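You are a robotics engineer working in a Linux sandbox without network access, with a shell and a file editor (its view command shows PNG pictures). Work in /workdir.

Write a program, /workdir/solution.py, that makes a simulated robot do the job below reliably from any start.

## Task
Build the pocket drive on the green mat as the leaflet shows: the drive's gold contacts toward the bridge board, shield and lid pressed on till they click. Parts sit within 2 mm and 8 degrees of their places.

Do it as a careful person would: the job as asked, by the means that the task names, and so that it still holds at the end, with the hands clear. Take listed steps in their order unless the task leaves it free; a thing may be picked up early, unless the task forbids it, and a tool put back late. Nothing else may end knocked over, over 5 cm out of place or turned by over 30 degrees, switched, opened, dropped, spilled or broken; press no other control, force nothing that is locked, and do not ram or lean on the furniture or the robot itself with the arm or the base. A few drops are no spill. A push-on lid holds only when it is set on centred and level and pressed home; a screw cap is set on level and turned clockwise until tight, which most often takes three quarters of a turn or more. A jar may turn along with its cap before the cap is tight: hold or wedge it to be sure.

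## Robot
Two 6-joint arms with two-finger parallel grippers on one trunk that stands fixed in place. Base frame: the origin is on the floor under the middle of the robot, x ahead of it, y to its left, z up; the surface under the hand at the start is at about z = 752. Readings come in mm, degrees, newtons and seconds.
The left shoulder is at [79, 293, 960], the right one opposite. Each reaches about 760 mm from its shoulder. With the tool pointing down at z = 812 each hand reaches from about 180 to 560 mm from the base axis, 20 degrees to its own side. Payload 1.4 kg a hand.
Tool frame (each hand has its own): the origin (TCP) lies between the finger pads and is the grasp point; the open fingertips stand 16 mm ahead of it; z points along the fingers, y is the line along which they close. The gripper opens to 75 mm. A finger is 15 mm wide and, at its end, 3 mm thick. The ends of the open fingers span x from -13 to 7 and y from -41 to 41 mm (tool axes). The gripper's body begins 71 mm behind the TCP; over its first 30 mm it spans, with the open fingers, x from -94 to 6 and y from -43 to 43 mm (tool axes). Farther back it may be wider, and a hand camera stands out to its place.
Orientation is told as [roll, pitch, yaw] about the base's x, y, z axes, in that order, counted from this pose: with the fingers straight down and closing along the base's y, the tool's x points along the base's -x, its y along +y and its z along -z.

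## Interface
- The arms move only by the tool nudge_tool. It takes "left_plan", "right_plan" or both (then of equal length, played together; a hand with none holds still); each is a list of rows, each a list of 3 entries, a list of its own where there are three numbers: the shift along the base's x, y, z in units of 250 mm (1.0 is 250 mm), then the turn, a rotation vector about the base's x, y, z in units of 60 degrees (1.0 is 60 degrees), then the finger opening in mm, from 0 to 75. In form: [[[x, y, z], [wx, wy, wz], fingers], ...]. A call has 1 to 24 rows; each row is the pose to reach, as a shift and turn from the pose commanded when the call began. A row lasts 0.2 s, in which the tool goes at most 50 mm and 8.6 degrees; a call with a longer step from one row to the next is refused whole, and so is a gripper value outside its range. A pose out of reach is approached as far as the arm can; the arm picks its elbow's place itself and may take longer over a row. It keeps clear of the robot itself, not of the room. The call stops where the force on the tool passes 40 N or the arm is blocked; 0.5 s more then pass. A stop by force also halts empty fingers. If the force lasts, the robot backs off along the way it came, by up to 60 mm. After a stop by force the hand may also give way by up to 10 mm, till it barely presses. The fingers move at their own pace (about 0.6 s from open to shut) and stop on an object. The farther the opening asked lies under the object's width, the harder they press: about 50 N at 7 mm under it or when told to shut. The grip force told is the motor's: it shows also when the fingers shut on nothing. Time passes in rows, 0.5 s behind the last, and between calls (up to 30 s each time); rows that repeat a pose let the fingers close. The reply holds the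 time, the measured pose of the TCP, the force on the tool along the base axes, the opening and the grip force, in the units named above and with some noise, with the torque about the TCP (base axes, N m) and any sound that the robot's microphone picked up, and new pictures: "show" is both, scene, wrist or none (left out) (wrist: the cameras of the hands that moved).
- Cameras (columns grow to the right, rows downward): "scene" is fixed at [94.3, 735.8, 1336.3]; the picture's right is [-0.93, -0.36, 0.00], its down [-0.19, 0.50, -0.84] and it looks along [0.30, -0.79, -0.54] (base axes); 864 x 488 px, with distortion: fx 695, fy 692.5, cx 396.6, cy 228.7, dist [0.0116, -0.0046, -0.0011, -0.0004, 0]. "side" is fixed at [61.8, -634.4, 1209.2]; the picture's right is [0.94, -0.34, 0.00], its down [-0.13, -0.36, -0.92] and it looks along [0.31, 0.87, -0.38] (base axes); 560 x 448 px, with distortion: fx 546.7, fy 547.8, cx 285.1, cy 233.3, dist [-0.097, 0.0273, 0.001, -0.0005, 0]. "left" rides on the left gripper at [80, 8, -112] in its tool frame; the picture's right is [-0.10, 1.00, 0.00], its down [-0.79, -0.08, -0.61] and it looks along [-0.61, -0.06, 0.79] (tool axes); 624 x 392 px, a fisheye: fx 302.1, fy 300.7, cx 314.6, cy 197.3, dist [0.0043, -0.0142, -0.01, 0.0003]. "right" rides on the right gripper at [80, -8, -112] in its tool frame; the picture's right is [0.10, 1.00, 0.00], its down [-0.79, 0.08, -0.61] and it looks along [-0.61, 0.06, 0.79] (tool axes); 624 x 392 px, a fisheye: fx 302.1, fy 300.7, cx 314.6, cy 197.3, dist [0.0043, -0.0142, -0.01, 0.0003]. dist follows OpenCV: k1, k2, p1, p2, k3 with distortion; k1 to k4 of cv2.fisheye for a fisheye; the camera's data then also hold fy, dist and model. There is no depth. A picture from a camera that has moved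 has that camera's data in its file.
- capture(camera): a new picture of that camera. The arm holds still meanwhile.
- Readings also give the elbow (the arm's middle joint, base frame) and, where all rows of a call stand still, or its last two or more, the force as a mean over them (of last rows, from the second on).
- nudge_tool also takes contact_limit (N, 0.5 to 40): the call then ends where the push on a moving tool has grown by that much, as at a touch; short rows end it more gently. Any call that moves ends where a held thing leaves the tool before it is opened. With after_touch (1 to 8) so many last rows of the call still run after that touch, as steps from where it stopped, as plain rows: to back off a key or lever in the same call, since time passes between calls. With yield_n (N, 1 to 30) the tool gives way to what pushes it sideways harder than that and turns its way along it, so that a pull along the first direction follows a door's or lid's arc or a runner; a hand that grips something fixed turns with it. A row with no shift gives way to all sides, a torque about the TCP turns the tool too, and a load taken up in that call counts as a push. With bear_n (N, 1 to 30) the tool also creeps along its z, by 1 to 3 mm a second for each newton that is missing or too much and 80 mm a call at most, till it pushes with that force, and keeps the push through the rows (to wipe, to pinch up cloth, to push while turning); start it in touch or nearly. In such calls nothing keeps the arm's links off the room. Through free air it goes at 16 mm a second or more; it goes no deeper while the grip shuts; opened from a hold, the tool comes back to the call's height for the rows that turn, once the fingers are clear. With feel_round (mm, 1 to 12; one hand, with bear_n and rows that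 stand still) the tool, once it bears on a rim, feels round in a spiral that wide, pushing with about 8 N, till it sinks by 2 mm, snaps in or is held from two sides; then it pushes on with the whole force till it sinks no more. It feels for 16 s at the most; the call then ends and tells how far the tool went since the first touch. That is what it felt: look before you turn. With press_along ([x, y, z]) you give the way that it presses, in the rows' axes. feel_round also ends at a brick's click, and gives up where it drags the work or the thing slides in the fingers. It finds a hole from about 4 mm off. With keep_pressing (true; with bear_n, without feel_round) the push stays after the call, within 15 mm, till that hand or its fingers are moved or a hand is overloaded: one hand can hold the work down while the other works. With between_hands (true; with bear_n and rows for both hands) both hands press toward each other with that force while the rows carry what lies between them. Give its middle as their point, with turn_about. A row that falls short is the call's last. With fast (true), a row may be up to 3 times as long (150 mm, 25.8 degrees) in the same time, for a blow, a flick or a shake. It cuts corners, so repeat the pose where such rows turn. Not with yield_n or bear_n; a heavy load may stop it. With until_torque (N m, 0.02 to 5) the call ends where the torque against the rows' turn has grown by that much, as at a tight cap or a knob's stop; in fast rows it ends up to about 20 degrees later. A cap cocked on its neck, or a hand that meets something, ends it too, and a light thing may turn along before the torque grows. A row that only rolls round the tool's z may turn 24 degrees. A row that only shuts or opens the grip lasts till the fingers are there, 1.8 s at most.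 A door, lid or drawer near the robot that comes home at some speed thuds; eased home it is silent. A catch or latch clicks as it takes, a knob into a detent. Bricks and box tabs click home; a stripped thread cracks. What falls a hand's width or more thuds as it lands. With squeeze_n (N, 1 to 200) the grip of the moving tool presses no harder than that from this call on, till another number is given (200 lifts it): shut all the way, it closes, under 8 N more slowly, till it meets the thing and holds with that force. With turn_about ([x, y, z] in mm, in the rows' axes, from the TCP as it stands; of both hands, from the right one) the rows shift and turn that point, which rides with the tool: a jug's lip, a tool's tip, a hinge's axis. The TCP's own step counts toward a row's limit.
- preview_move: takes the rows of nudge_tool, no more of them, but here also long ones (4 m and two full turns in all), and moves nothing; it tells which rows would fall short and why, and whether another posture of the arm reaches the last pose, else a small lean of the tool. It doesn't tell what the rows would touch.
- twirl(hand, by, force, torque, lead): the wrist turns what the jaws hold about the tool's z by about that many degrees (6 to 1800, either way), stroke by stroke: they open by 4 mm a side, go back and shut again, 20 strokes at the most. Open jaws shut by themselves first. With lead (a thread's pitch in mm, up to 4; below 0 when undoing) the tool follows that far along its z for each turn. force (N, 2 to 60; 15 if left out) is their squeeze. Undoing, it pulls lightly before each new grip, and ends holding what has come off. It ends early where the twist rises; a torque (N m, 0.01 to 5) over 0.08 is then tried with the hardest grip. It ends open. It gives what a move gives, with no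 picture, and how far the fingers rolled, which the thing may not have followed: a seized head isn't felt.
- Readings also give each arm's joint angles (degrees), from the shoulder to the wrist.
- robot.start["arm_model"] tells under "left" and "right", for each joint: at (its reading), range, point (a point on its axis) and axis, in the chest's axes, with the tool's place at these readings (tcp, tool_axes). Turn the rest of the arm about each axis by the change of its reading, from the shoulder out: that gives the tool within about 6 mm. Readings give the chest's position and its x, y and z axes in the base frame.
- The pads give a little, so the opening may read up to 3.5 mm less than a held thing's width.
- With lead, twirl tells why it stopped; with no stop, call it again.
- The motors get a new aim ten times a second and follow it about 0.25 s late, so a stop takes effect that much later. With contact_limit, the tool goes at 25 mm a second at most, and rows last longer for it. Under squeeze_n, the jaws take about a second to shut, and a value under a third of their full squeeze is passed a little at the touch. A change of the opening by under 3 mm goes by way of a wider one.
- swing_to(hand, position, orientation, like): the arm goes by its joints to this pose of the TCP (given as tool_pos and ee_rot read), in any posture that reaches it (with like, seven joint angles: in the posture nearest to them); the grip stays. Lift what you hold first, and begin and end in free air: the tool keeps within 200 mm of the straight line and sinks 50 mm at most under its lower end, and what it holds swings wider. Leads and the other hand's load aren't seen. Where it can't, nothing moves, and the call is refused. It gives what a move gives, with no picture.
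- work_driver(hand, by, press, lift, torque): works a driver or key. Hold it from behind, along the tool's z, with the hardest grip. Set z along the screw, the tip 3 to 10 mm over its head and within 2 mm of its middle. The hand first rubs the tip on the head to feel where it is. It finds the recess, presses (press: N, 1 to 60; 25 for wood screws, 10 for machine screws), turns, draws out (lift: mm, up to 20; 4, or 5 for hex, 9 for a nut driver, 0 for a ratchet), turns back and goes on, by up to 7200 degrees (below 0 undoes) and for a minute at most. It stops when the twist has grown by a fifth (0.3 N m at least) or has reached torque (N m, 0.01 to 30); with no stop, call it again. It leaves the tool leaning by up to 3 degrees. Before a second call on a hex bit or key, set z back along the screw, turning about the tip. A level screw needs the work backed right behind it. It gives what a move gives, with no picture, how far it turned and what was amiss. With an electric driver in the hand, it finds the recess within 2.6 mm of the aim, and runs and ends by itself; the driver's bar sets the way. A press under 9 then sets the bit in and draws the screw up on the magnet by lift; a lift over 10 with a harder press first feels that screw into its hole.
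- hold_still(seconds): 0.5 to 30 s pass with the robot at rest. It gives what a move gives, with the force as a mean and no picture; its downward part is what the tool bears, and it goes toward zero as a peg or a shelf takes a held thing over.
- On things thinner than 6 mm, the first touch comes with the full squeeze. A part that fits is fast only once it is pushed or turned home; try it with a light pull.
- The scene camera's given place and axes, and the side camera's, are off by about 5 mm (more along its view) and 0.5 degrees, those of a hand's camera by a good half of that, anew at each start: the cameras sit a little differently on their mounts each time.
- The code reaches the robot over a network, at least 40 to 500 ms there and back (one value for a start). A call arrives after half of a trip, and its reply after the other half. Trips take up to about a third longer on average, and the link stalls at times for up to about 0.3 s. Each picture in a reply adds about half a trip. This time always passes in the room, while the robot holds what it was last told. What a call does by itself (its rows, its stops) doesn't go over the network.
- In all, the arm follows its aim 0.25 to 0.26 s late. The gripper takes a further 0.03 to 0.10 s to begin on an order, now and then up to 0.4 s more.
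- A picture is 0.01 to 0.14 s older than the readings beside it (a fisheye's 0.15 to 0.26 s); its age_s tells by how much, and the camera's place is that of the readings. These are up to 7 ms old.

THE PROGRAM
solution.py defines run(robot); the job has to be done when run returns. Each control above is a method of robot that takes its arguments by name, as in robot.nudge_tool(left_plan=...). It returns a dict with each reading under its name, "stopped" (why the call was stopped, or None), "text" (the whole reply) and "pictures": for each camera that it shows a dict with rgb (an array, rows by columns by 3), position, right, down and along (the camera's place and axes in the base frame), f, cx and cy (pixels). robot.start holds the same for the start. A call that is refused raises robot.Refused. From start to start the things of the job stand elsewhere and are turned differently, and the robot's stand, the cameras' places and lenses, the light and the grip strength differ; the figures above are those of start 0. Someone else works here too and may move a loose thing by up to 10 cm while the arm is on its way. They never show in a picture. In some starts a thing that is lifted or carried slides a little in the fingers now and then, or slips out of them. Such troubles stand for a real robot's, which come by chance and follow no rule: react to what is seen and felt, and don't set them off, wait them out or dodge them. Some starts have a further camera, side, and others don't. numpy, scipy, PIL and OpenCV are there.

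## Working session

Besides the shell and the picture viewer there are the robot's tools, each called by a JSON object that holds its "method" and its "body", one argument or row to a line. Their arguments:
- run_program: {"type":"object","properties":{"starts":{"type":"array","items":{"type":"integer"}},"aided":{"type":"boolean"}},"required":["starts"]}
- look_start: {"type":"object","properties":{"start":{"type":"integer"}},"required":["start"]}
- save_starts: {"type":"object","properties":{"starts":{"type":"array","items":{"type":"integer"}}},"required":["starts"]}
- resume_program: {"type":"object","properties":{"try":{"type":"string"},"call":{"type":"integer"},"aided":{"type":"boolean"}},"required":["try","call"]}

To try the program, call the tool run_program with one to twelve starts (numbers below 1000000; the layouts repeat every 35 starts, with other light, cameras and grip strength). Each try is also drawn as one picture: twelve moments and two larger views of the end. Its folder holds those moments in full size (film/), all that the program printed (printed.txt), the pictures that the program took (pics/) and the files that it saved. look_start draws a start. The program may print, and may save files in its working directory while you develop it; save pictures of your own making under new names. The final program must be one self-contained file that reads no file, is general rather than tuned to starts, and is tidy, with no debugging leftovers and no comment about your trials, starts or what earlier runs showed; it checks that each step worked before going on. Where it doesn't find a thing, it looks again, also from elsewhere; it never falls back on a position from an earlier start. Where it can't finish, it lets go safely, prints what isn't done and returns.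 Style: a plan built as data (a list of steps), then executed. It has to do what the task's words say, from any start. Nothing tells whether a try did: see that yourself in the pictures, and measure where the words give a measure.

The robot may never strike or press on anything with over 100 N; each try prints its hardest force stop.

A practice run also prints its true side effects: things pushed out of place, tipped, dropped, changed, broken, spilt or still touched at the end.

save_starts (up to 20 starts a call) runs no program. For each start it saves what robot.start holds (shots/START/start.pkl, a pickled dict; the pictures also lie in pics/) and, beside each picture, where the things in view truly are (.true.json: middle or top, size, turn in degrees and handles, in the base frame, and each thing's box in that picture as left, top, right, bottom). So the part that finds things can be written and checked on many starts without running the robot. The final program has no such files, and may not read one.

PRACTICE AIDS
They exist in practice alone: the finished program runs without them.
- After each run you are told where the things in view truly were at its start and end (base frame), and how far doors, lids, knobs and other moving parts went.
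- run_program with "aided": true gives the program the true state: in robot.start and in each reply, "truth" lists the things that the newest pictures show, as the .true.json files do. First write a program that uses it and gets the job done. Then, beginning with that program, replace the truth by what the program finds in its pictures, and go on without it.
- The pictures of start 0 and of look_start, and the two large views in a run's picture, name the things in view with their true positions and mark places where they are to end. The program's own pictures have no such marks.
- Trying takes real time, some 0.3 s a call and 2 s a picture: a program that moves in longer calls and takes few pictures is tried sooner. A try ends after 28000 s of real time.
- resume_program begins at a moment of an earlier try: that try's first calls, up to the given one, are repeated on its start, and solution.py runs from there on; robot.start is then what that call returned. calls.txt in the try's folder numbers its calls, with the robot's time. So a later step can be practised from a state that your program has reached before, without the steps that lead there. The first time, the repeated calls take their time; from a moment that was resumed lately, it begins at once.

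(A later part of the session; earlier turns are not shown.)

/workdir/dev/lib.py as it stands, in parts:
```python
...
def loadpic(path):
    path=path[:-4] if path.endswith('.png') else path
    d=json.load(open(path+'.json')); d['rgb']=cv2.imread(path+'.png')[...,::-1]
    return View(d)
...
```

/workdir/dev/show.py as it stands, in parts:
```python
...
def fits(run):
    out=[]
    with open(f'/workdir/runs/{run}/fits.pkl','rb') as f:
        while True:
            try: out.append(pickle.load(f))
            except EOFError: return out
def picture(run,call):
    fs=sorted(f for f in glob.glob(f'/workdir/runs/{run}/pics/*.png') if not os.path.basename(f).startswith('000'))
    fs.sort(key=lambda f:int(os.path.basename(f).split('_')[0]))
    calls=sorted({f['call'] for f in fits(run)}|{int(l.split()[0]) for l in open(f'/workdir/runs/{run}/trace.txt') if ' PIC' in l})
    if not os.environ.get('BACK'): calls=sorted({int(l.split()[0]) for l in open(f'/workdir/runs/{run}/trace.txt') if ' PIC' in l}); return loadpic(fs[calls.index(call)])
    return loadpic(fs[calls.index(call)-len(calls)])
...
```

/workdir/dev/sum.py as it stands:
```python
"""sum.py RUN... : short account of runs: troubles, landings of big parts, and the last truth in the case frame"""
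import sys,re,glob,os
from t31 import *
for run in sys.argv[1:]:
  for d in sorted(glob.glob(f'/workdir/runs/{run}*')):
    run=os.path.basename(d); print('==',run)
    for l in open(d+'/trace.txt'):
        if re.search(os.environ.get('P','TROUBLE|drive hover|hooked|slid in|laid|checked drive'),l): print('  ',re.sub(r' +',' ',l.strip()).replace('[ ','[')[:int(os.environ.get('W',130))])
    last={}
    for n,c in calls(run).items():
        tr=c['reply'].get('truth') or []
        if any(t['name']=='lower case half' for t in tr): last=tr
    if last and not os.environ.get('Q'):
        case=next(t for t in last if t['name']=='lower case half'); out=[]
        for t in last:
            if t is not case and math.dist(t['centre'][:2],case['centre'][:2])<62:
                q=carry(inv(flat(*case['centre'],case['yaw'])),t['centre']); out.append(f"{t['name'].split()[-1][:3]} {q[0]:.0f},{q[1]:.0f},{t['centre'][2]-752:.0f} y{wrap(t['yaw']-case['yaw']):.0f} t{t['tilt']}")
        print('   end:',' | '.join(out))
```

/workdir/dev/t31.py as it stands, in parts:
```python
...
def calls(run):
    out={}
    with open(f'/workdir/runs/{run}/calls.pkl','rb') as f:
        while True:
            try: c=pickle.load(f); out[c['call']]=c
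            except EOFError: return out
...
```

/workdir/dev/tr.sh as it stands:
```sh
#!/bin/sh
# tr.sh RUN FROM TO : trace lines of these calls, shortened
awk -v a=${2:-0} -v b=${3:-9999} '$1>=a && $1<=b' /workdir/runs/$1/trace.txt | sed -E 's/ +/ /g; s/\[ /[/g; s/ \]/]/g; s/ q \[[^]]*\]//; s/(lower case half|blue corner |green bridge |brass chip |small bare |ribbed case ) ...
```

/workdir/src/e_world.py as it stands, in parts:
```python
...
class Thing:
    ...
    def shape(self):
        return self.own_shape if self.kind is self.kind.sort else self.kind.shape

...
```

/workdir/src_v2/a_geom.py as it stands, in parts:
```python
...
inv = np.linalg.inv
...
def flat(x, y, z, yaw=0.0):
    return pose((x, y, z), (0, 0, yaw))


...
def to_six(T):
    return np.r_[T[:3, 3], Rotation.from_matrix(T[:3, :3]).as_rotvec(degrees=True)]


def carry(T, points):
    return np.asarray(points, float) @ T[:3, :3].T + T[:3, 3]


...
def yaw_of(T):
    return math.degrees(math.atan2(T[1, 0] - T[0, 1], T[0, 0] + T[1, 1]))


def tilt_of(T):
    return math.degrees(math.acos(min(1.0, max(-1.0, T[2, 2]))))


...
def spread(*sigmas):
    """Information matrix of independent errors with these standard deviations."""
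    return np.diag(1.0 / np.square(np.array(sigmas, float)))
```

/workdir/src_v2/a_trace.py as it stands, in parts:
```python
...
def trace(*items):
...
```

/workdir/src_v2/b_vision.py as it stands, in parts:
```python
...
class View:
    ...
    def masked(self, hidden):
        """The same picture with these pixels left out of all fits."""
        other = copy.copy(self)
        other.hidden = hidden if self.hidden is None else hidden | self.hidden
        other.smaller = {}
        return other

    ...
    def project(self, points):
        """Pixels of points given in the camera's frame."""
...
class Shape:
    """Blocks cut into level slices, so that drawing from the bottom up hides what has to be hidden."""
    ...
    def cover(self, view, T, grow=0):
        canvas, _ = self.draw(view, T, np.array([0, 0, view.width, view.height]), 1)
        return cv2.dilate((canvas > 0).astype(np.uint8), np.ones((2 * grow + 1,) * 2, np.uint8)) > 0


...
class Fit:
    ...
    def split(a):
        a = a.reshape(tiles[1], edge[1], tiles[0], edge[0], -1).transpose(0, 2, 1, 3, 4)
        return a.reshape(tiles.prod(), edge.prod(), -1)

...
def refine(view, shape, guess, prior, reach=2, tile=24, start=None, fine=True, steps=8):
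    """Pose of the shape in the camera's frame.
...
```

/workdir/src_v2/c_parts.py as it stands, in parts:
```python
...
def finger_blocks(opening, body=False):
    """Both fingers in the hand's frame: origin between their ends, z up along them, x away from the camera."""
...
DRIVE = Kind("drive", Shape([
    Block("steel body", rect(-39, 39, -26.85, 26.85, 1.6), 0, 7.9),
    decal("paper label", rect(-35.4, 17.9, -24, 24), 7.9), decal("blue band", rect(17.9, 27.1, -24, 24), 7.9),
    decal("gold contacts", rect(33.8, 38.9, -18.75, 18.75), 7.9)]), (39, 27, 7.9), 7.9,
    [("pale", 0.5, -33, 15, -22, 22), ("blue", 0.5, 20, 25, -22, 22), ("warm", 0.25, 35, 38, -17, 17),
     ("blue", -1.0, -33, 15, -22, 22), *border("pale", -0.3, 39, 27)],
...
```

```bash
cd /workdir/dev && python sum.py 021_start8 021_start9 021_start17; V=" \. " W=140 ./tr.sh 021_start19 0 40 | head -90
```

```text
== 021_start8
   81 TROUBLE the right arm stopped: out of reach
   118 TROUBLE the right arm stopped: out of reach
   121 TROUBLE the right arm stopped: out of reach
   208 drive hover 39 [0.17 -0.01 1.66 0.81 -3.09 -0.39]
   209 hooked [-2.48 -0.11 9.34 1.06 0.23 0.33] 9.18 pressing 0.01
   210 drive hover -39 [1.18 -0.39 -2.84 -0.98 4.12 -0.14]
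   211 hooked [3.75 0.18 9.37 -0.76 -0.49 -0.12] 9.04 pressing 0.35
   212 drive hover 39 [-3.72 1.07 5.68 0.78 -2.05 0.95]
   213 drive hover 39 [2.56 0.32 0.63 0.83 -3.29 -0.53]
   214 drive hover 39 [-1.2 2.07 1.1 -0.51 1.76 0.7 ]
   215 drive hover 39 [-1.37 -1.1 0.79 0.7 -2.08 -0.08]
   216 drive hover 39 [1. 0.11 1.34 -0.75 -0.75 -0.68]
   217 hooked [-3.84 -3.86 14.88 -1.64 1.11 -0.34] 14.12 pressing 4.38
   218 drive hover -39 [-2.14 1.97 0.27 0.45 2.17 0.49]
   219 drive hover -39 [-0.38 -0.82 -1.58 -0.39 -0.04 -0.25]
   220 drive hover -39 [0.42 -0.83 -1.24 -0.19 0.35 -0.01]
   221 drive hover -39 [0.67 2.06 -0.62 -0.32 1.34 0.1 ]
   222 drive hover -39 [0.55 -1.12 -1.1 0.8 -1.96 -0.24]
   223 drive hover -39 [1.22 -0.66 -0.04 -0.1 0.31 0.21]
   224 hooked [2.92 -1.72 14. 0.06 -3.44 -0.06] 11.66 pressing 4.08
   225 drive hover -39 [-3.64 -0.3 -1.78 0.76 -1.8 0.63]
   226 drive hover -39 [0.74 0.65 -0.03 0.37 0.43 0.36]
   227 drive hover -39 [-1.52 0.71 0.8 -0.54 1.08 -0.33]
   228 drive hover -39 [0.17 -1.9 0.54 -0.56 -0.25 -0.47]
   229 drive hover -39 [1.01 0.73 -0.09 0.04 0.53 0.64]
   230 drive hover -39 [-1.07 -1.79 -1.78 -0.14 -2.63 -0.64]
   231 hooked [1.37 -0.76 11.94 0.64 -6.51 -0.43] 7.51 pressing 2.14
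   231 TROUBLE the drive does not go into its place
   252 drive hover -39 [-0.48 0.92 1.02 0.9 0.27 0.22]
   253 drive hover -39 [-0.17 1.37 0.09 0.04 0.19 0.53]
   254 drive hover -39 [0.86 -2.28 -0.25 0.15 0.13 -1.11]
   255 drive hover -39 [0.12 1.36 0.05 -0.16 0.1 0.76]
   256 drive hover -39 [-0.12 -1.55 -1.42 -0. -0.42 -0.47]
   257 drive hover -39 [1.42 -0.01 0.73 -0.04 -0.11 0.12]
   258 hooked [3.47 -0.03 12.03 -0.58 -5.41 0.04] 8.35 pressing 3.61
   259 drive hover -39 [-0.27 1.16 0.08 -0.1 -0.04 0.15]
   260 drive hover -39 [0.19 0.68 0.88 0.09 1.13 0.39]
   261 drive hover -39 [-1.29 0.75 0.15 0.39 -0.58 0. ]
   262 drive hover -39 [-0.06 -0.22 0.09 0.27 -0.34 -0.22]
   263 hooked [1.53 0.04 11.34 0.38 -6.61 -0.11] 6.84 pressing 2.31
   264 slid in [0.42 -0.49 10.64 0.32 -6.81 -0.61] 6.00 15.28 pressing 5.60
   265 drive hover -39 [-1.81 0.57 -1.31 -0.29 0.23 0.11]
   266 drive hover -39 [1.11 -1.63 -0.59 -0.05 1.61 0.03]
   267 drive hover -39 [-1.19 0.67 -0.51 1.07 -1.87 0.71]
   268 drive hover -39 [4.54 1.26 -1.64 -2.31 4.93 -0.89]
   269 drive hover -39 [-4.43 0.14 0.4 0.71 -6.71 -0.54]
   270 drive hover -39 [-1.22 0.18 3.97 -0.8 6.88 0.4 ]
   271 hooked [2.47 -0.07 10.34 1.98 -5.98 1.06] 6.27 pressing 4.51
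   272 slid in [1.47 0.31 10.69 1.02 -5.63 0.11] 6.86 14.52 pressing 6.50
   273 drive hover -39 [-2.18 2.47 3.73 0.21 3.38 -0.11]
   274 drive hover -39 [0.11 0.68 -4.42 -2.15 3.82 -1.06]
   275 drive hover -39 [2.2 0.15 -2.3 -0.09 -0.25 -0.25]
   276 drive hover -39 [-3.93 -1.63 6.68 1.04 -0.77 0.58]
   277 drive hover -39 [2.91 0.72 -3.2 -0.92 5.4 -0.37]
   278 drive hover -39 [-0.54 -0.06 -2.28 0.57 -1.93 0.27]
   279 hooked [2.31 -0.19 8.26 0.13 -5.74 0.12] 4.35 pressing -0.84
   280 slid in [-3.94 -1.57 12.69 -0.05 -4.99 0. ] 9.29 16.09 pressing 2.99
   281 drive hover -39 [4.43 -1.33 -7.63 -0.7 -0.55 0.26]
   282 drive hover -39 [0.85 -0.63 -1.07 -0.36 -0.62 0.16]
   283 drive hover -39 [2.35 0.7 -0.56 0.4 0.02 0. ]
   284 drive hover -39 [-0.16 1.29 0.03 -0.26 0.55 0.28]
   285 drive hover -39 [-0.42 0.15 -1.84 0.24 -0.42 0.17]
   286 hooked [1.53 0.96 11.58 -0.17 -2.53 0.51] 9.86 pressing -0.01
   286 TROUBLE the drive does not go into its place
   313 drive hover -39 [-0.4 0.78 -0.56 0.46 0.4 -0.02]
   314 drive hover -39 [0.56 1.58 -2.22 -2.26 4.8 -0.81]
   315 drive hover -39 [-0.09 -0.17 0.65 0.23 -0.92 -0.03]
   316 hooked [2.15 0.08 8.13 -0.08 -4.98 0.1 ] 4.74 pressing 0.41
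   317 slid in [-4.66 -0.51 9.98 2.04 -4.39 0.97] 7.00 12.97 pressing 0.58
   318 drive hover 39 [5.91 2.81 -3.14 -1.07 -2.27 -0.72]
   319 drive hover 39 [-1.2 0.57 0.73 0.96 -6.22 0.01]
   320 drive hover 39 [0.9 -1.11 -1.21 -0.25 -0.67 -0.08]
   321 drive hover 39 [0.51 0.73 1.43 0.1 2.36 0.73]
   322 drive hover 39 [0.39 0.84 -1.6 1.27 -1.76 0.14]
   323 drive hover 39 [1.07 -0.63 -0.33 -0.49 -1. -0.7 ]
   324 hooked [-1.23 0.14 10.37 -0.32 3.21 -0.65] 8.18 pressing 1.72
   325 drive hover -39 [-0.94 -0.88 -0.28 -0.12 1.08 -0.21]
   326 drive hover -39 [0.22 1.81 -0.96 -2.46 6.62 -0.01]
   327 drive hover -39 [-1.38 0.28 3.65 -0.46 -2.36 -1.61]
   328 hooked [-0.62 -0.58 10.77 2.2 -6.84 0.84] 6.11 pressing 1.33
   329 slid in [2.52 -0.48 7.19 -0.52 -3.2 0.14] 5.01 9.37 pressing 6.53
   330 drive hover -39 [-2.13 1.25 -1.31 0.15 -2.65 -0.13]
   331 drive hover -39 [-2.65 -2.73 5.47 0.72 0.12 -0. ]
   332 drive hover -39 [1.86 -0.8 -6.65 -0.66 2.21 0.07]
   333 drive hover -39 [0.39 0.12 -1.63 0.78 -2.69 0.13]
   334 hooked [2.8 1.01 8.47 0.4 -7.4 -0.01] 3.43 pressing 0.46
   335 slid in [-5.47 0.29 10.13 0.04 -4.33 0.65] 7.18 13.08 pressing 0.45
   336 drive hover -39 [3.35 2.18 -4.74 -0.51 1.33 -0.56]
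   337 drive hover -39 [-1.8 1.49 0.91 -0.35 1.6 0.47]
   338 drive hover -39 [-0.01 -0.07 -0.86 0.85 -1.44 0.08]
   339 hooked [2.35 0.97 8.33 0.55 -5.96 0.06] 4.27 pressing -0.46
   340 slid in [0.53 -0.43 3.59 -0.94 -4.61 0.08] 0.45 6.73 pressing 0.51
   341 laid [0.5 -0.62 0.87 -0.43 1.11 -0.12] pressing 2.31
   344 checked drive [-0.02 -0.03 -0.07 -1.25 -1.31 -0.28] 1.41 False
   345 checked drive [-0.34 -0.29 1.41 -1.28 0.57 0.06] 2.40 True
   366 hooked [3.1 -1.22 6.56 -0.18 4.25 0.13] 2.61 pressing -0.68
   367 laid [-3.22 -0.26 2.63 0. 4.24 0.28] pressing 4.98
   370 hooked [2.61 -1.03 8.11 -0.13 4.38 -0.16] 4.05 pressing 0.91
   371 laid [-3.48 -0.21 3.79 0.2 4.67 0.4 ] pressing 5.93
   374 hooked [1.82 0.55 7.27 -0.11 4.29 0.01] 3.29 pressing -0.09
   375 laid [-3.43 -0.02 3.24 0.06 4.41 0.41] pressing 5.45
   378 hooked [2.72 -0.26 8.56 -0.06 4.47 0.03] 4.40 pressing 1.28
   379 laid [-2.42 -1.18 3.4 0.12 4.61 0.52] pressing 5.49
   382 hooked [1.63 0.03 7.83 -0.27 4.35 0.16] 3.79 pressing 0.69
   383 laid [-1.75 -0.18 0.66 -0.14 0.01 0.5 ] pressing 3.26
   end: bum -46,-23,9 y-180 t0 | bum 24,-24,9 y-90 t0 | bum -46,23,9 y90 t0 | bum 24,22,9 y0 t0 | boa 42,-1,9 y0 t0 | dri -12,-0,10 y0 t0 | shi 42,7,9 y-90 t0 | lid 0,-1,13 y0 t0
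== 021_start9
   132 drive hover 39 [-0.4 -0.72 0.5 0.2 -0.33 -0.34]
   133 drive hover 39 [-0.47 0.05 0.22 -0.11 0.07 0.07]
   134 hooked [-2.28 0.84 9.5 -0.2 4.51 0.1 ] 6.42 pressing 1.02
   135 slid in [1.36 0.15 5.02 -0.16 2.65 -0.02] 3.21 6.83 pressing 1.08
   136 laid [0.05 0.12 0.59 -0.27 -0.64 0.1 ] pressing 2.54
   139 checked drive [0.23 0.04 0.52 -0.57 -0.76 0.2 ] 1.30 False
   140 checked drive [0.22 0.19 0.33 0.06 -0.72 -0.02] 0.85 True
   165 hooked [2.4 -0.7 10.48 -0.05 4.38 0.02] 6.42 pressing 3.33
   168 hooked [0.55 0.3 7.88 -0.12 4.38 0.02] 3.82 pressing 0.50
   169 laid [-1.49 0.35 0.2 -0.42 -0.43 0.24] pressing 2.64
   end: bum -46,-23,9 y-180 t0 | bum 25,-23,9 y-90 t0 | bum -46,23,9 y91 t0 | bum 25,23,9 y0 t0 | boa 44,-0,9 y0 t0 | dri -10,-0,10 y0 t0 | shi 43,8,9 y-1 t0 | lid -0,0,12 y0 t0
== 021_start17
   141 drive hover 39 [0.87 0.16 0.42 0.2 -0.48 -0.16]
   142 hooked [-0.9 0.25 8.73 0.45 3.96 -0.3 ] 6.03 pressing 0.61
   143 slid in [0.52 -0.15 3.8 -0.44 4.6 0.24] 0.67 6.93 pressing 0.73
   144 laid [-0.01 -0.02 0.62 0.09 0.06 0.14] pressing 2.43
   147 checked drive [0.02 0.27 0.05 0.25 -0.96 0.28] 0.83 False
   148 checked drive [0.21 0.42 0.36 0.08 -1.14 0.24] 1.17 True
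   159 hooked [2.86 -0.31 7.72 0.02 4.71 0.02] 3.35 pressing 0.51
   160 laid [-1.94 0.21 2.76 -0.06 2.92 -0.31] pressing 5.47
   163 hooked [2.11 0.04 7.2 -0.02 4.43 0.19] 3.09 pressing -0.04
   164 laid [-0.51 0.01 0.42 -0.01 -0.17 -0.5 ] pressing 2.80
   end: bum -46,-23,9 y-180 t0 | bum -46,23,9 y90 t0 | bum 24,-23,9 y-90 t0 | bum 24,23,9 y0 t0 | boa 43,1,9 y0 t0 | dri -11,1,10 y0 t0 | shi 42,9,9 y0 t0 | lid 0,0,12 y0 t0
0 ===== find the parts
0 tips left [-3.31 2.7 -1.58 0.04 -0.04 -0.35] 0.33
0 tips right [1.43 2.88 -3.06 0.07 -0.07 -0.14] 0.32
2 tips right [1.6 2.86 -3.28 -0. -0.03 -0.09] 0.49
2 board end (0.55 1.00)
2 identify case [387. -20.] (0.25 1.00 True)
2 update case [-0. -0. -2.25 0.1 -0.27 0.] 0.18 0.25 1.00
3 tips right [1.52 2.88 -3.17 0.21 -0.11 -0.07] 0.36
3 update case [-0.18 0.14 0.45 0.19 0.19 -0.14] 0.40 0.27 1.00
4 tips right [1.47 2.88 -3. 0.12 -0.09 -0.17] 0.26
4 update case [-3.22 0.44 -0.23 -0.02 -0.5 -0.03] 1.73 0.33 0.81
4 identify bridge board [456. 140.] (0.25 1.00 True)
4 update bridge board [-0. 0. -1.28 0.56 -0.17 0.] 0.80 0.25 1.00
4 identify bumper [476. -58.] (0.37 1.00 True)
4 update bumper [0. -0. 0.06 0.07 0.89 -0.] 0.47 0.37 1.00
5 tips right [1.56 2.89 -3.06 0.2 -0.15 -0.08] 0.31
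5 update case [-1.4 -0.62 0.17 -0.14 -0.03 0.01] 1.03 0.28 1.00
5 identify lid [529. -116.] (0.19 0.66 True)
5 update lid [-0. -0. -1.74 -0.24 -0.37 0.] 2.66 0.19 0.66
5 identify bumper [348. 70.] (0.26 1.00 True)
5 update bumper [-0. 0. -1.67 0.21 0.71 -0.] 0.46 0.26 1.00
8 tips left [-3.26 2.47 -1.75 0.13 0. -0.02] 0.44
8 identify drive [539.88 149.13] (0.19 1.00 True)
8 update drive [0. 0. 0.6 1.67 -0.66 0.] 0.47 0.19 1.00
9 tips left [-3.18 2.52 -1.75 0.17 -0.13 -0.09] 0.21
9 update case [-4.76 -4.63 1.7 -0.33 -0.44 -2.57] 1.54 0.35 1.00
9 identify chip shield [300. -26.] (0.87 1.00 True)
10 tips left [-3.3 2.53 -1.81 0.16 -0.06 -0.01] 0.44
10 update case [0.06 6.5 -0.16 -0.38 -0.07 -0.22] 2.59 0.23 1.00
10 identify chip shield [411.55 125.68] (0.44 1.00 True)
10 update chip shield [0. 0. 0.64 -0.29 -0.27 -0.] 0.05 0.44 1.00
11 tips left [-3.25 2.59 -1.8 0.1 -0.02 -0.24] 0.35
11 update drive [1.13 0.01 -0.56 0.2 0.29 0.24] 2.75 0.22 1.00
12 identify bumper [434. 242.] (0.65 1.00 True)
12 identify bumper [434. 242.] (0.65 1.00 True)
13 update drive [-1.9 -1.01 -1.09 1.22 0.03 -0.01] 8.94 0.24 1.00
14 identify bumper [436. 240.] (0.66 1.00 True)
15 identify bumper [434. 240.] (0.66 1.00 True)
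16 update case [0.06 -0.27 0.41 0.38 -0.33 -0.15] 2.54 0.20 0.87
16 update drive [0.1 1.29 0. 1.19 -0. 0.04] 7.79 0.23 1.00
16 identify bumper [398. 56.] (0.32 1.00 True)
16 update bumper [0. 0. -1.39 -0.65 -0.34 0.] 0.48 0.32 1.00
17 identify bumper [434. 240.] (0.67 1.00 True)
18 identify bumper [434. 240.] (0.66 1.00 True)
19 identify bumper [434. 240.] (0.66 1.00 True)
20 identify bumper [434. 240.] (0.63 1.00 True)
21 identify bumper [434. 240.] (0.64 1.00 True)
22 identify bumper [434. 240.] (0.67 1.00 True)
23 identify bumper [434. 240.] (0.66 1.00 True)
24 identify bumper [434. 240.] (0.67 1.00 True)
25 identify bumper [434. 240.] (0.67 1.00 True)
26 identify bumper [434. 240.] (0.65 1.00 True)
27 identify bumper [434. 240.] (0.67 1.00 True)
28 identify bumper [434. 240.] (0.64 1.00 True)
29 identify bumper [436. 240.] (0.67 1.00 True)
30 identify bumper [434. 242.] (0.67 1.00 True)
31 identify bumper [434. 240.] (0.66 1.00 True)
32 identify bumper [434. 240.] (0.67 1.00 True)
33 identify bumper [434. 240.] (0.67 1.00 True)
34 identify bumper [434. 240.] (0.64 1.00 True)
35 identify bumper [434. 242.] (0.67 1.00 True)
36 identify bumper [434. 240.] (0.63 1.00 True)
37 identify bumper [434. 240.] (0.68 1.00 True)
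38 identify bumper [434. 240.] (0.66 1.00 True)
39 identify bumper [434. 240.] (0.66 1.00 True)
40 identify bumper [434. 240.] (0.67 1.00 True)
40 found case True False [386.24 -24.38 752.02 0. 0. 116.25]
40 found bridge board True False [462.03 136.15 766. -0. -0. -77.64]
40 found bumper True False [477.37 -62.62 752. -0. -0. 145.01]
40 found bumper True False [348.66 66.89 752. 0. 0. -10.67]
40 found lid True False [553.89 -33.88 751.99 -0. 0. -105.92]
40 found drive True False [531.29 151.85 765.87 0. -0.03 -77.72]
40 found chip shield True False [413.69 125.47 766. 0. -0. 100.49]
40 found bumper False False [672. 202. 752. 0. 0. 0.]
40 found bumper True False [397.97 56.49 752. -0. 0. -23.49]
40 found bumper False False [434. 240. 752. 0. 0. 0.]
40 found bumper False True [434.4 -8. 752. 0. 0. 0.]
40 ===== stand up parts that fell or sit askew
```

View /workdir/shots/19/pics/000_scene.png

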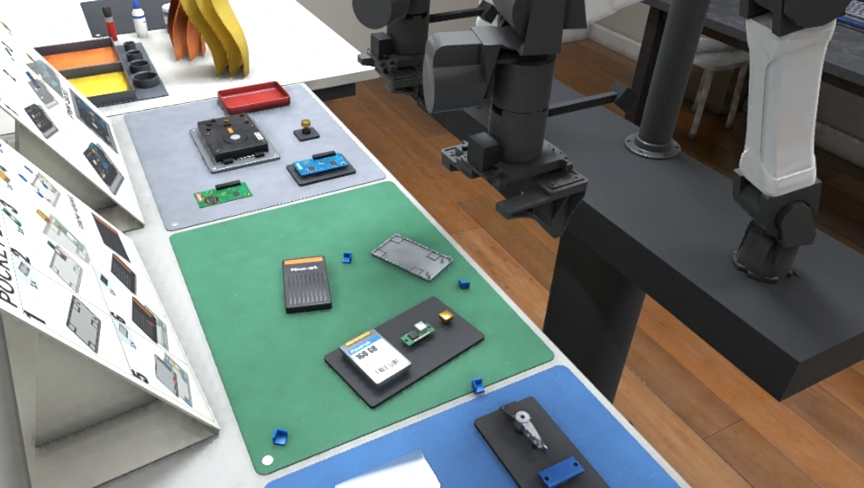

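```bash
cd /workdir/dev && ls -ld --time-style=full-iso ../runs/02[01]*/solution.py ../runs/02[01]*/trace.txt | awk '{print $7,$9}'; V=" \. |update" W=120 ./tr.sh 021_start19 41 50 | head -40;  awk '$1>=205 && $1<=222' ../runs/021_start8/trace.txt | grep -E " \. |held|move|truth" | sed -E 's/ +/ /g; s/truth half[^|]*\| board[^|]*\|/      /' | cut -c1-130
```

```text
22:01:53.023268481 ../runs/020_start2/solution.py
22:25:58.071977150 ../runs/020_start2/trace.txt
22:01:53.409043371 ../runs/020_start4/solution.py
22:16:50.391958275 ../runs/020_start4/trace.txt
22:01:53.583506314 ../runs/020_start5/solution.py
22:15:36.451955727 ../runs/020_start5/trace.txt
22:01:53.282777694 ../runs/020_start7/solution.py
22:31:03.507987677 ../runs/020_start7/trace.txt
23:07:21.184956994 ../runs/021_start17/solution.py
23:19:02.460086898 ../runs/021_start17/trace.txt
23:07:21.683124010 ../runs/021_start19/solution.py
00:02:22.179630961 ../runs/021_start19/trace.txt
23:07:22.250138598 ../runs/021_start8/solution.py
23:39:52.872129993 ../runs/021_start8/trace.txt
23:07:21.026062577 ../runs/021_start9/solution.py
23:19:42.616088282 ../runs/021_start9/trace.txt
43 search bumper (0 0 1) [433. 235. 752.] (0.55 0.42 True)
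43 search bumper (1.00 0.00 0.00) [433. 235. 752.] (0.56 0.40 True)
43 search bumper (0.00 1.00 0.00) [433. 235. 752.] (0.56 0.38 True)
43 search bumper (-1.00 -0.00 0.00) [433. 235. 752.] (0.59 0.38 True)
43 search bumper (0.00 -1.00 0.00) [433. 235. 752.] (0.60 0.38 True)
43 search bumper (0.00 0.00 -1.00) [433. 235. 752.] (0.58 0.42 True)
47 search bumper (0 0 1) [671. 203. 752.] (0.28 1.00 True)
47 search bumper (1.00 0.00 0.00) [671. 203. 752.] (0.33 1.00 True)
47 search bumper (0.00 1.00 0.00) [671. 203. 752.] (0.33 1.00 True)
47 search bumper (-1.00 -0.00 0.00) [671. 203. 752.] (0.46 1.00 True)
47 search bumper (0.00 -1.00 0.00) [671. 203. 752.] (0.46 1.00 True)
47 search bumper (0.00 0.00 -1.00) [671. 203. 752.] (0.61 1.00 True)
47 search bumper (0 0 1) [321. 253. 752.] (0.28 0.36 True)
47 search bumper (1.00 0.00 0.00) [321. 253. 752.] (0.34 0.41 True)
47 search bumper (0.00 1.00 0.00) [321. 253. 752.] (0.32 0.39 True)
47 search bumper (-1.00 -0.00 0.00) [321. 253. 752.] (0.29 0.40 True)
47 search bumper (0.00 -1.00 0.00) [321. 253. 752.] (0.32 0.36 True)
47 search bumper (0.00 0.00 -1.00) [321. 253. 752.] (0.33 0.40 True)
47 search bumper (0 0 1) [671. 203. 752.] (0.28 1.00 True)
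47 search bumper (1.00 0.00 0.00) [671. 203. 752.] (0.33 1.00 True)
47 search bumper (0.00 1.00 0.00) [671. 203. 752.] (0.33 1.00 True)
47 search bumper (-1.00 -0.00 0.00) [671. 203. 752.] (0.46 1.00 True)
47 search bumper (0.00 -1.00 0.00) [671. 203. 752.] (0.45 1.00 True)
47 search bumper (0.00 0.00 -1.00) [671. 203. 752.] (0.60 1.00 True)
47 search bumper (0 0 1) [321. 253. 752.] (0.28 0.35 True)
47 search bumper (1.00 0.00 0.00) [321. 253. 752.] (0.34 0.41 True)
47 search bumper (0.00 1.00 0.00) [321. 253. 752.] (0.30 0.40 True)
47 search bumper (-1.00 -0.00 0.00) [321. 253. 752.] (0.29 0.40 True)
47 search bumper (0.00 -1.00 0.00) [321. 253. 752.] (0.31 0.36 True)
47 search bumper (0.00 0.00 -1.00) [321. 253. 752.] (0.33 0.39 True)
47 view bumper (0 0 1) [-0.52 0.22 -0.51 -0.32 0.52 0.57] 0.29 True
47 view bumper (1.00 0.00 0.00) [0.02 -0.56 -0.36 -0.65 -3.44 2.36] 0.35 True
47 view bumper (0.00 1.00 0.00) [0.24 0.23 -0.3 0.63 -1.07 -0.76] 0.33 True
47 view bumper (0.00 -1.00 0.00) [0.45 0.37 0.84 4.16 -2.08 0.75] 0.46 True
47 view bumper (-1.00 -0.00 0.00) [0.35 -0.53 0.83 -2.85 -4.34 0.11] 0.46 True
47 view bumper (0.00 0.00 -1.00) [0.42 -0.02 0.41 1.88 -3.9 0.26] 0.60 True
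47 examined (((0 0 1) [0.29]) ((1.00 0.00 0.00) [0.35]) ((0.00 1.00 0.00) [0.33]) ((0.00 -1.00 0.00) [0.46]) ((-1.00 -0.
47 truth bumper 673,206 y-128 t0 z0 | bumper 434,240 y-102 t0 z0 | bumper 398,57 y-23 t0 z0 | bumper 478,-63 y146 t0 z0
50 search bumper (0 0 1) [675. 211. 752.] (0.57 1.00 True)
50 search bumper (1.00 0.00 0.00) [675. 211. 752.] (0.58 1.00 True)
205 . l 611.10 [ 437.6 -61.1 755.1 -150.3] miss [-0.5 0.5 0.8] F [ 2.8 -2.7 1.9] w 53.20 25.70 q [ 48 69 44 68 90 -101] 
206 . l 612.60 [ 438.1 -60.6 765.8 -150.3] miss [-0.1 1.1 -2.4] F [ 2.1 -3.2 -1.7] w 53.20 25.90 q [ 48 69 42 70 90 -101] PIC 
206 held drive [ 1.31 -0.06 1.47 0.06 0.16 -0.13] 0.21 0.90
207 . l 616.90 [378.9 91.7 772.2 -93.5] miss [ 1.2 0.2 -0.2] F [0.2 0.5 1.1] w 53.20 26.00 q [ 38 41 93 47 89 -54] PIC 
207 held drive [ 1.11 0.06 1.6 0.04 -0.01 0.08] 0.36 0.90
208 . l 620.20 [376.7 91.6 772.3 -93.8] miss [-0.4 -2.1 0.2] F [ 1.2 0.2 -0.2] w 53.20 26.10 q [ 39 44 90 51 93 -53] PIC 
208 held drive [-1.12 0.15 3.68 1.03 -2.73 -0.18] 0.53 0.88
208        drive in -11.0,0.2 y0 t4 z17
209 . l 622.90 [377.3 91.9 764.4 -93.8] miss [-0.2 -2. 0.5] F [1.3 0.3 0.5] w 53.20 26.20 q [ 39 45 90 50 93 -53] PIC 
209 held drive [-1.63 0.17 4.34 1.34 -3.87 0.55] 0.46 0.88
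209        drive in -11.0,0.2 y0 t4 z9
210 . l 626.40 [376.6 88.3 770.7 -94. ] miss [-0.5 0.7 -0.1] F [ 0.5 0.3 -0.1] w 53.20 26.20 q [ 38 42 92 48 88 -54] PIC 
210 held drive [1.11 0.08 1.62 0.14 0.03 0.16] 0.34 0.90
210        drive in -8.0,-0.6 y0 t1 z17
211 . l 628.80 [377.7 88.6 768.2 -93.9] miss [0.2 0.8 0.7] F [0.7 0.1 2.1] w 53.20 25.90 q [ 38 42 92 48 88 -54] PIC 
211 held drive [ 1.1 0.1 1.64 0.42 -0.02 0.26] 0.32 0.90
211        drive in -8.1,0.4 y0 t1 z14
212 . l 632.70 [376.1 93.7 773.6 -93.6] miss [-0.6 -0.7 1.2] F [0.5 0.2 0.9] w 53.20 26.20 q [ 39 43 90 51 92 -53] PIC 
212 held drive [-2.9 1.41 6.54 1.26 -1.45 0.94] 0.53 0.87
212        drive in -13.0,-0.9 y0 t4 z18
213 . l 637.00 [376.3 90.7 770.1 -94.3] miss [ 1.4 -0.6 3.6] F [ 0.3 -0.4 6. ] w 53.20 25.40 q [ 40 46 87 53 94 -52] PIC 
213 held drive [-1.45 0.33 3.8 1.86 -4.8 0.47] 0.48 0.88
213        drive in -8.0,-0.6 y-1 t5 z15
214 . l 640.50 [376.4 92.7 768.3 -93.7] miss [ 0.5 -0.4 0.6] F [0.8 0.7 0.5] w 53.20 26.10 q [ 40 49 84 57 96 -51] PIC 
214 held drive [-2.44 1.24 5.7 1.59 -2.97 1. ] 0.48 0.87
214        drive in -11.0,-0.8 y0 t8 z10
215 . l 644.50 [375. 93. 770.4 -94.4] miss [0.7 0.8 4. ] F [-1.3 1. 5.3] w 53.20 25.70 q [ 40 46 86 55 95 -52] PIC 
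215 held drive [-1.44 0.4 3.84 2.26 -5.42 0.83] 0.45 0.87
215        drive in -11.9,-1.8 y-1 t7 z14
216 . l 648.40 [376. 92.1 769.8 -94.5] miss [ 0.8 -0.3 2.8] F [-0.5 1.1 7. ] w 53.40 25.90 q [ 41 49 83 58 96 -52] PIC 
216 held drive [-1.33 0.29 3.69 1.56 -5.98 0.41] 0.46 0.87
216        drive in -10.0,-0.7 y-1 t8 z13
217 . l 651.30 [374.3 94. 766.1 -94.7] miss [-1. 2.2 6.5] F [ 0.4 -1.9 9.5] w 53.40 26.00 q [ 41 49 83 58 96 -52] PIC 
217 held drive [-2.71 -0.6 5.89 0.92 -9.23 0.88] 0.44 0.86
217        drive in -11.8,-3.8 y-1 t4 z11
218 . l 655.70 [377.3 87.9 767.5 -94.4] miss [1.1 0.9 1.5] F [-1.6 1.8 3.1] w 53.10 26.20 q [ 40 46 88 52 93 -53] PIC 
218 held drive [-3.21 0.38 6.85 1.08 -7.38 1.27] 0.51 0.85
218        drive in -7.1,0.5 y0 t5 z8
219 . l 659.50 [375.7 86.6 766.6 -94.7] miss [1.1 0.4 0.9] F [-1. 0.4 3.7] w 53.10 25.80 q [ 40 44 90 50 92 -54] PIC 
219 held drive [-3.02 -0.88 6.59 0.52 -7.58 0.79] 0.47 0.86
219        drive in -5.0,-0.3 y-1 t7 z6
220 . l 663.50 [376. 86.3 766.5 -94.3] miss [0.2 0.2 0.4] F [-1.4 1.3 2.7] w 53.10 25.30 q [ 40 44 90 50 92 -53] PIC 
220 held drive [-3.15 -0.85 6.87 0.55 -7.22 0.89] 0.46 0.85
220        drive in -3.9,-1.3 y0 t7 z6
221 . l 667.50 [377.1 84.7 766.5 -94.6] miss [ 1.1 -1.4 0.2] F [-1. 0.3 0.3] w 53.10 26.40 q [ 40 44 90 50 92 -53] PIC 
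221 held drive [-3.55 0.56 7.5 0.29 -5.95 1.01] 0.56 0.85
221        drive in -4.1,0.7 y0 t7 z6
222 . l 671.60 [375.6 86.1 767.3 -94.6] miss [1.2 0. 1. ] F [-0.6 0.6 1.4] w 53.10 25.70 q [ 40 43 92 48 91 -54] PIC 
222 held drive [-2.87 -0.73 6.33 0.85 -7.86 1. ] 0.44 0.85
222        drive in -4.9,-1.3 y-1 t9 z6
```

```bash
cd /workdir/dev && S=2 BOX="(190,40,440,280)" C=4 python show.py 021_start8 207p 208p 208 214p
```

```text
(no output)
```

View /workdir/view/s1.png

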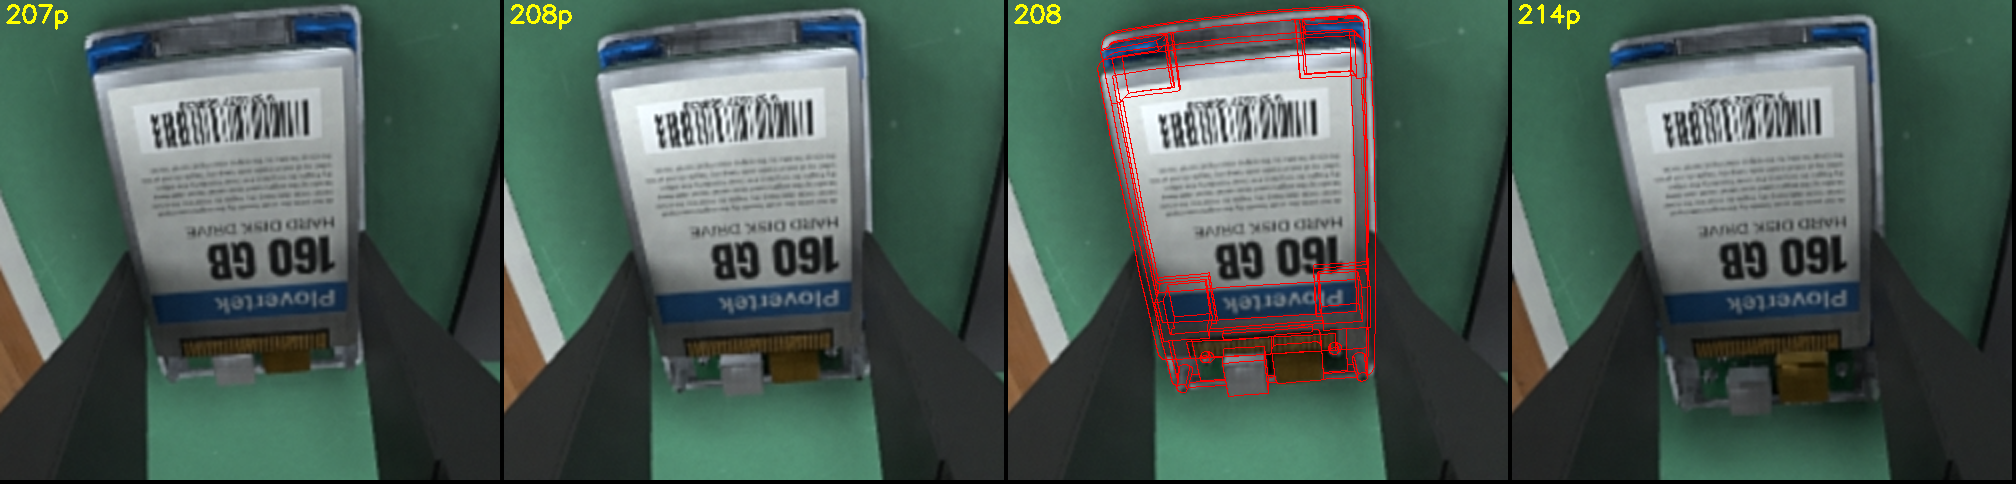

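```bash
cd /workdir/dev && cat > t60.py <<'E'
from t31 import *
import show
run=sys.argv[1]; a,b=map(int,sys.argv[2:4]); C=calls(run); F=[f for f in fits(run) if f['tag']=='held drive' and a<=f['call']<=b]
fs=sorted((f for f in glob.glob(f'/workdir/runs/{run}/pics/*.png') if not os.path.basename(f).startswith('000')),key=lambda f:int(os.path.basename(f).split('_')[0]))
pc=sorted({int(l.split()[0]) for l in open(f'/workdir/runs/{run}/trace.txt') if ' PIC' in l})
cur=None
for f in F:
    v=loadpic(fs[pc.index(f['call'])]); m=Shape(finger_blocks(f['width'],body=True)).cover(v,f['tips'],2); m[275:]=True; v=v.masked(m)
    if cur is None or not np.allclose(f['guess'],g): cur=f['T']; g=f['guess']; base=cur
    axes=np.kron(np.eye(2),flat(0,0,0,yaw_of(inv(f['tips'])@g))[:3,:3]); pr=axes.T@spread(2,.4,.6,.7,3,1)@axes
    r=[refine(v,DRIVE.shape,base,pr,start=cur,reach=k) for k in (1,4)]
    best=min(r,key=lambda x:x.misfit); cur=best.T
    tr=[t for t in C[f['call']]['reply']['truth'] if 'drive' in t['name'] and 'small' in t['name']]
    W=C[f['call']]['hand']@inv(f['tips'])@cur
    print(f['call'],'old',to_six(inv(g)@f['T']).round(1)[[0,2,4]],round(f['misfit'],2),'| new',to_six(inv(g)@cur).round(1),[round(x.misfit,2) for x in r],'tilt',round(tilt_of(W),1),tr and tr[0]['tilt'])
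E
python t60.py 021_start8 206 231
```

```text
206 old [1.3 1.5 0.2] 0.21 | new [ 1.3 -0.   1.5  0.1  0.2 -0.1] [0.21, 0.21] tilt 0.2 0
207 old [ 1.1  1.6 -0. ] 0.36 | new [1.1 0.1 1.7 0.1 0.  0.1] [0.36, 0.36] tilt 0.3 0
208 old [-1.1  3.7 -2.7] 0.53 | new [1.  0.1 1.8 0.2 0.4 0.1] [0.35, 0.35] tilt 4.6 4
209 old [-1.6  4.3 -3.9] 0.46 | new [1.  0.  2.  0.2 0.5 0.1] [0.31, 0.3] tilt 4.7 4
210 old [1.1 1.6 0. ] 0.34 | new [1.1 0.1 1.6 0.1 0.  0.1] [0.34, 0.34] tilt 1.2 1
211 old [ 1.1  1.6 -0. ] 0.32 | new [ 1.1  0.1  1.6  0.2 -0.   0.2] [0.32, 0.32] tilt 1.1 1
212 old [-2.9  6.5 -1.5] 0.53 | new [1.1 0.1 1.7 0.  0.2 0.1] [0.33, 0.33] tilt 4.2 4
213 old [-1.4  3.8 -4.8] 0.48 | new [ 1.2  0.1  1.4  0.6 -0.7  0.2] [0.33, 0.33] tilt 5.5 5
214 old [-2.4  5.7 -3. ] 0.48 | new [ 1.2  0.1  1.5  0.5 -0.6  0.2] [0.31, 0.31] tilt 8.8 8
215 old [-1.4  3.8 -5.4] 0.45 | new [ 1.1  0.2  1.6  0.4 -0.5  0.2] [0.27, 0.27] tilt 7.4 7
216 old [-1.3  3.7 -6. ] 0.46 | new [ 1.3  0.2  1.3  0.6 -1.2  0.3] [0.31, 0.31] tilt 8.8 8
217 old [-2.7  5.9 -9.2] 0.44 | new [ 2.9 -0.1 -1.1 -0.4 -8.7  0.3] [0.29, 0.29] tilt 3.3 4
218 old [-3.2  6.9 -7.4] 0.51 | new [ 3.1 -0.2 -1.4 -0.4 -9.1  0.3] [0.39, 0.43] tilt 4.2 5
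219 old [-3.   6.6 -7.6] 0.47 | new [ 2.9 -0.3 -1.  -0.8 -8.2  0. ] [0.38, 0.41] tilt 5.4 7
220 old [-3.2  6.9 -7.2] 0.46 | new [ 2.9 -0.3 -1.  -0.8 -8.2  0. ] [0.36, 0.39] tilt 5.3 7
221 old [-3.5  7.5 -5.9] 0.56 | new [ 3.1 -0.2 -1.4 -0.6 -9.   0.1] [0.37, 0.44] tilt 6.3 7
222 old [-2.9  6.3 -7.9] 0.44 | new [ 2.9 -0.3 -1.  -0.8 -8.3  0. ] [0.36, 0.39] tilt 6.9 9
223 old [-3.1  6.8 -7.2] 0.43 | new [ 2.7 -0.3 -0.6 -0.7 -7.4  0.2] [0.35, 0.38] tilt 4.7 7
224 old [-3.3  7.3 -6.7] 0.47 | new [ 3.  -0.3 -1.1 -0.6 -8.6  0. ] [0.38, 0.4] tilt 5.4 7
225 old [-2.5  5.6 -9. ] 0.49 | new [ 3.1 -0.2 -1.4 -0.2 -9.3  0.2] [0.38, 0.44] tilt 6.8 8
226 old [-2.8  6.3 -8.1] 0.49 | new [ 3.1 -0.2 -1.4 -0.4 -9.2  0.2] [0.41, 0.44] tilt 5.5 7
227 old [-3.2  7.  -7.2] 0.5 | new [ 3.1 -0.2 -1.4 -0.5 -9.2  0.1] [0.4, 0.43] tilt 5.9 7
228 old [-3.1  6.8 -7.5] 0.44 | new [ 2.8 -0.2 -0.8 -0.6 -8.3  0.1] [0.36, 0.39] tilt 5.9 8
229 old [-3.2  7.1 -6.8] 0.52 | new [ 3.1 -0.2 -1.4 -0.5 -9.3  0.2] [0.4, 0.43] tilt 6.7 8
230 old [-2.5  5.6 -9.4] 0.46 | new [ 3.  -0.1 -1.2 -0.5 -9.   0.1] [0.4, 0.43] tilt 7.0 8
231 old [-2.5  5.7 -9.1] 0.47 | new [ 3.  -0.1 -1.1 -0.5 -8.6  0. ] [0.38, 0.43] tilt 6.2 7
```

```bash
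cd /workdir/dev && for r in "78 81" "115 121"; do set -- $r; awk -v a=$1 -v b=$2 '$1>=a && $1<=b' ../runs/021_start8/trace.txt | grep -E " \. |move|TROU" | sed -E 's/ +/ /g' | cut -c1-420; done; grep -E "^[0-9]+ move" ../runs/021_start8/trace.txt | sed -E 's/ +/ /g' | cut -c1-150
```

```text
78 . r 252.20 [ 533.2 -275. 768.6 -91.5] miss [-0.3 -0. -2.3] F [-0.1 -0.7 -0.9] w 1.20 32.00 q [-2 56 67 58 90 86] PIC 
79 . r 258.10 [404.2 26.9 782.7 55.5] miss [0.8 0.4 1.1] F [-3. -3.7 1.5] w 1.20 32.00 q [ 44 71 34 76 89 -15] 
80 . r 260.80 [357.6 85.4 767.4 86.8] miss [-2.3 -1.6 -2.5] F [ 1.9 2.2 -1.5] w 1.20 32.40 q [ 55 78 21 81 89 -36] PIC 
81 . r 263.30 [363.5 85. 769.3 87. ] miss [ 0.9 -6. 15.1] F [ 1.9 0.9 -0.4] w 1.20 32.30 q [ 54 79 20 81 89 -37] PIC right hand out of reach, approached as far as the arm can: row 5 (row 5: the arm can't take that pose from this posture; short by 5.0 mm and 0.0 degrees)
81 TROUBLE the right arm stopped: out of reach
115 . r 364.20 [477.5 -39.7 759.6 108. ] miss [-0.1 -1.2 2.7] F [-1.3 -1.4 2.2] w 1.00 52.70 q [ 37 67 48 66 89 -75] 
116 . r 365.40 [477.3 -40.2 769.4 107.9] miss [-0.2 -1.8 -1.5] F [ 0. 0.2 -0.5] w 1.00 53.10 q [ 36 66 46 68 89 -75] PIC 
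117 . r 368.70 [359.8 86.7 773.9 87. ] miss [-0. -2.6 1.9] F [0.9 0.4 1.1] w 1.00 52.70 q [ 54 79 20 82 88 -36] PIC 
118 . r 370.30 [360.7 86.3 774. 86.9] miss [ 0. -5.8 20. ] F [-1. -1.9 0.5] w 1.00 52.30 q [ 54 79 19 82 88 -36] PIC right hand out of reach, approached as far as the arm can: row 1 (row 1: the arm can't take that pose from this posture; short by 4.0 mm and 0.0 degrees)
118 TROUBLE the right arm stopped: out of reach
119 . r 372.10 [360.8 86.4 774. 86.9] miss [0.1 0.1 0. ] F [-0.9 -1.1 0.9] w 1.00 53.10 q [ 54 79 19 82 88 -36] 
120 . r 373.20 [358.9 84.8 788.6 86.9] miss [-1.7 -1.8 -3.4] F [ 1.1 1. -1.1] w 1.00 53.50 q [ 54 77 19 83 88 -36] 
121 . r 374.50 [358.9 84.8 788.6 86.9] miss [-3.8 90.5 -3.7] F [ 1.4 0.9 -1.2] w 1.00 52.90 q [ 54 77 19 83 88 -36] right hand out of reach, approached as far as the arm can: row 1 (row 1: joint 4 at its end (1 is at the shoulder); short by 4.0 mm and 0.0 degrees)
121 TROUBLE the right arm stopped: out of reach
12 move left bridge board [ 3.9 -7.8 5.57 6.28 -6.28 89.84] [376.5 52.68 756.23 -0. 0. -93.22] 2.13 True
31 move left chip shield [ 0. 0. 2.6 0. 0. 90. ] [384.39 52.96 758.23 -0. 0. -93.29] 1.76 True
44 move left bumper [-7.8 5.5 6.6 0. 0. 0. ] [400.69 69.35 754.35 -0. 0.01 -93.01] 1.86 True
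68 move right bumper [ 5.5 -3.8 6.6 -0. -0. -90. ] [354.6 72.11 754.33 0.01 -0.01 176.94] 3.15 True
71 move right bumper [ 5.5 -3.8 6.6 -0. -0. -90. ] [354.59 72.09 754.33 0.01 -0.01 176.94] 2.85 True
94 move left bumper [-7.8 5.5 6.6 0. 0. 0. ] [404.36 139.07 754.33 0.01 0.01 -3. ] 2.16 True
108 move right bumper [ 5.5 -3.8 6.6 -0. -0. -90. ] [354.59 72.01 754.33 0.01 -0.01 176.77] 2.96 True
134 move left bumper [ -3.8 5.5 6.6 0. 0. 180. ] [355.05 71.68 754.35 0. -0.02 176.76] 2.56 True
151 move right bumper [ -3.8 5.5 7.37 12.56 -0. 179.56] [450. -54. 752. 0. 0. 150.] 10.32 False
163 move left bumper [ 5.5 -3.8 6.6 -0. -0. -90. ] [358.51 141.34 754.37 0.01 -0.01 86.85] 2.62 True
184 move right drive [ 28. -0.3 5.73 -58.02 7.36 -168.51] [ 450. -54. 752. -0. -0. -150.] 41.75 False
196 move left drive [14. 0. 2.8 0. 0. 0. ] [377.98 104.46 757.18 0.01 0.01 -93.52] 1.35 True
245 move left drive [14. 0. 2.8 0. 0. 0. ] [378.49 105.37 757.18 0.01 0.01 -93.59] 1.05 True
304 move left drive [14. 0. 2.8 0. 0. 0. ] [378.6 106.39 757.2 0.02 0.01 -93.29] 1.35 True
345 move left lid [-40. -0.38 7.36 6.26 -37.96 -2.16] [ 414. -54. 752. -0. -0. -120.] 48.03 False
356 move left lid [0. 0. 4. 0. 0. 0.] [380.29 95.83 757.99 0.02 0.01 -94.88] 0.40 True
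```

```bash
cd /workdir/dev && cat > t61.py <<'E'
from t31 import *
run='021_start19'; C=calls(run); ims=[]
for n in (12,17,20,44):
    v=picture(run,n); cam=v.told
    p=v.project(carry(inv(cam),np.array([434,240,756.])))
    x,y=p.astype(int); im=np.pad(v.rgb,((60,60),(60,60),(0,0)))[max(y,0):y+120,max(x,0):x+120,::-1]
    print(n,p,im.shape)
    if im.shape[:2]==(120,120): ims.append(cv2.resize(im,None,fx=3,fy=3,interpolation=cv2.INTER_CUBIC))
cv2.imwrite('/workdir/view/s1.png',np.hstack(ims))
E
python t61.py; grep -E "^(4[1-9]|5[0-9]|6[0-9]) +\. .*PIC" ../runs/021_start19/trace.txt | cut -c1-60 | head -20; grep -c "search bumper (0 0 1) \[43" ../runs/021_start19/trace.txt
```

```text
12 [312.04  70.19] (120, 120, 3)
17 [321.59  87.07] (120, 120, 3)
20 [320.89  87.49] (120, 120, 3)
41   . l 159.40 [ 420.4  -30.1  807.3 -105.1] miss [-0.8  0.
43   . l 168.50 [443.    4.1 849.1  74.9] miss [-1.3 -0.8  0
45   . l 182.30 [ 424.7  -10.2  863.  -134.9] miss [ 0.6 -0.
47   . l 192.10 [440.2 150.3 863.3  90.1] miss [-0.3 -0.2  1
49   . r 217.40 [ 443.7 -169.6  861.4  -89.9] miss [-0.7 -1.
50   . r 223.70 [556.3 -44.9 829.   44.9] miss [-0.5 -1.8  0
53   . l 251.10 [ 577.4  122.3  855.1 -135.1] miss [-1.5 -0.
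57   . r 265.90 [ 573.  -136.5  853.1  134.9] miss [-1.7  0.
59   . r 282.50 [447.4 -18.2 861.9 -74.9] miss [-0.5 -0.6  0
61   . l 291.50 [441.3 149.4 864.1  89.9] miss [-0.  -1.1  1
63   . r 317.20 [ 443.9 -169.6  862.7  -89.9] miss [-0.7 -0.
64   . r 323.40 [556.  -45.3 829.4  44.9] miss [-1.  -1.6  0
67   . l 350.30 [ 578.   122.7  854.3 -134.9] miss [-1.1 -0.
28Traceback (most recent call last):
  File "/workdir/dev/t61.py", line 4, in <module>
    v=picture(run,n); cam=v.told
  File "/workdir/dev/show.py", line 12, in picture
    if not os.environ.get('BACK'): calls=sorted({int(l.split()[0]) for l in open(f'/workdir/runs/{run}/trace.txt') if ' PIC' in l}); return loadpic(fs[calls.index(call)])
                                                                                                                                                       ~~~~~~~~~~~^^^^^^
ValueError: 44 is not in list
```

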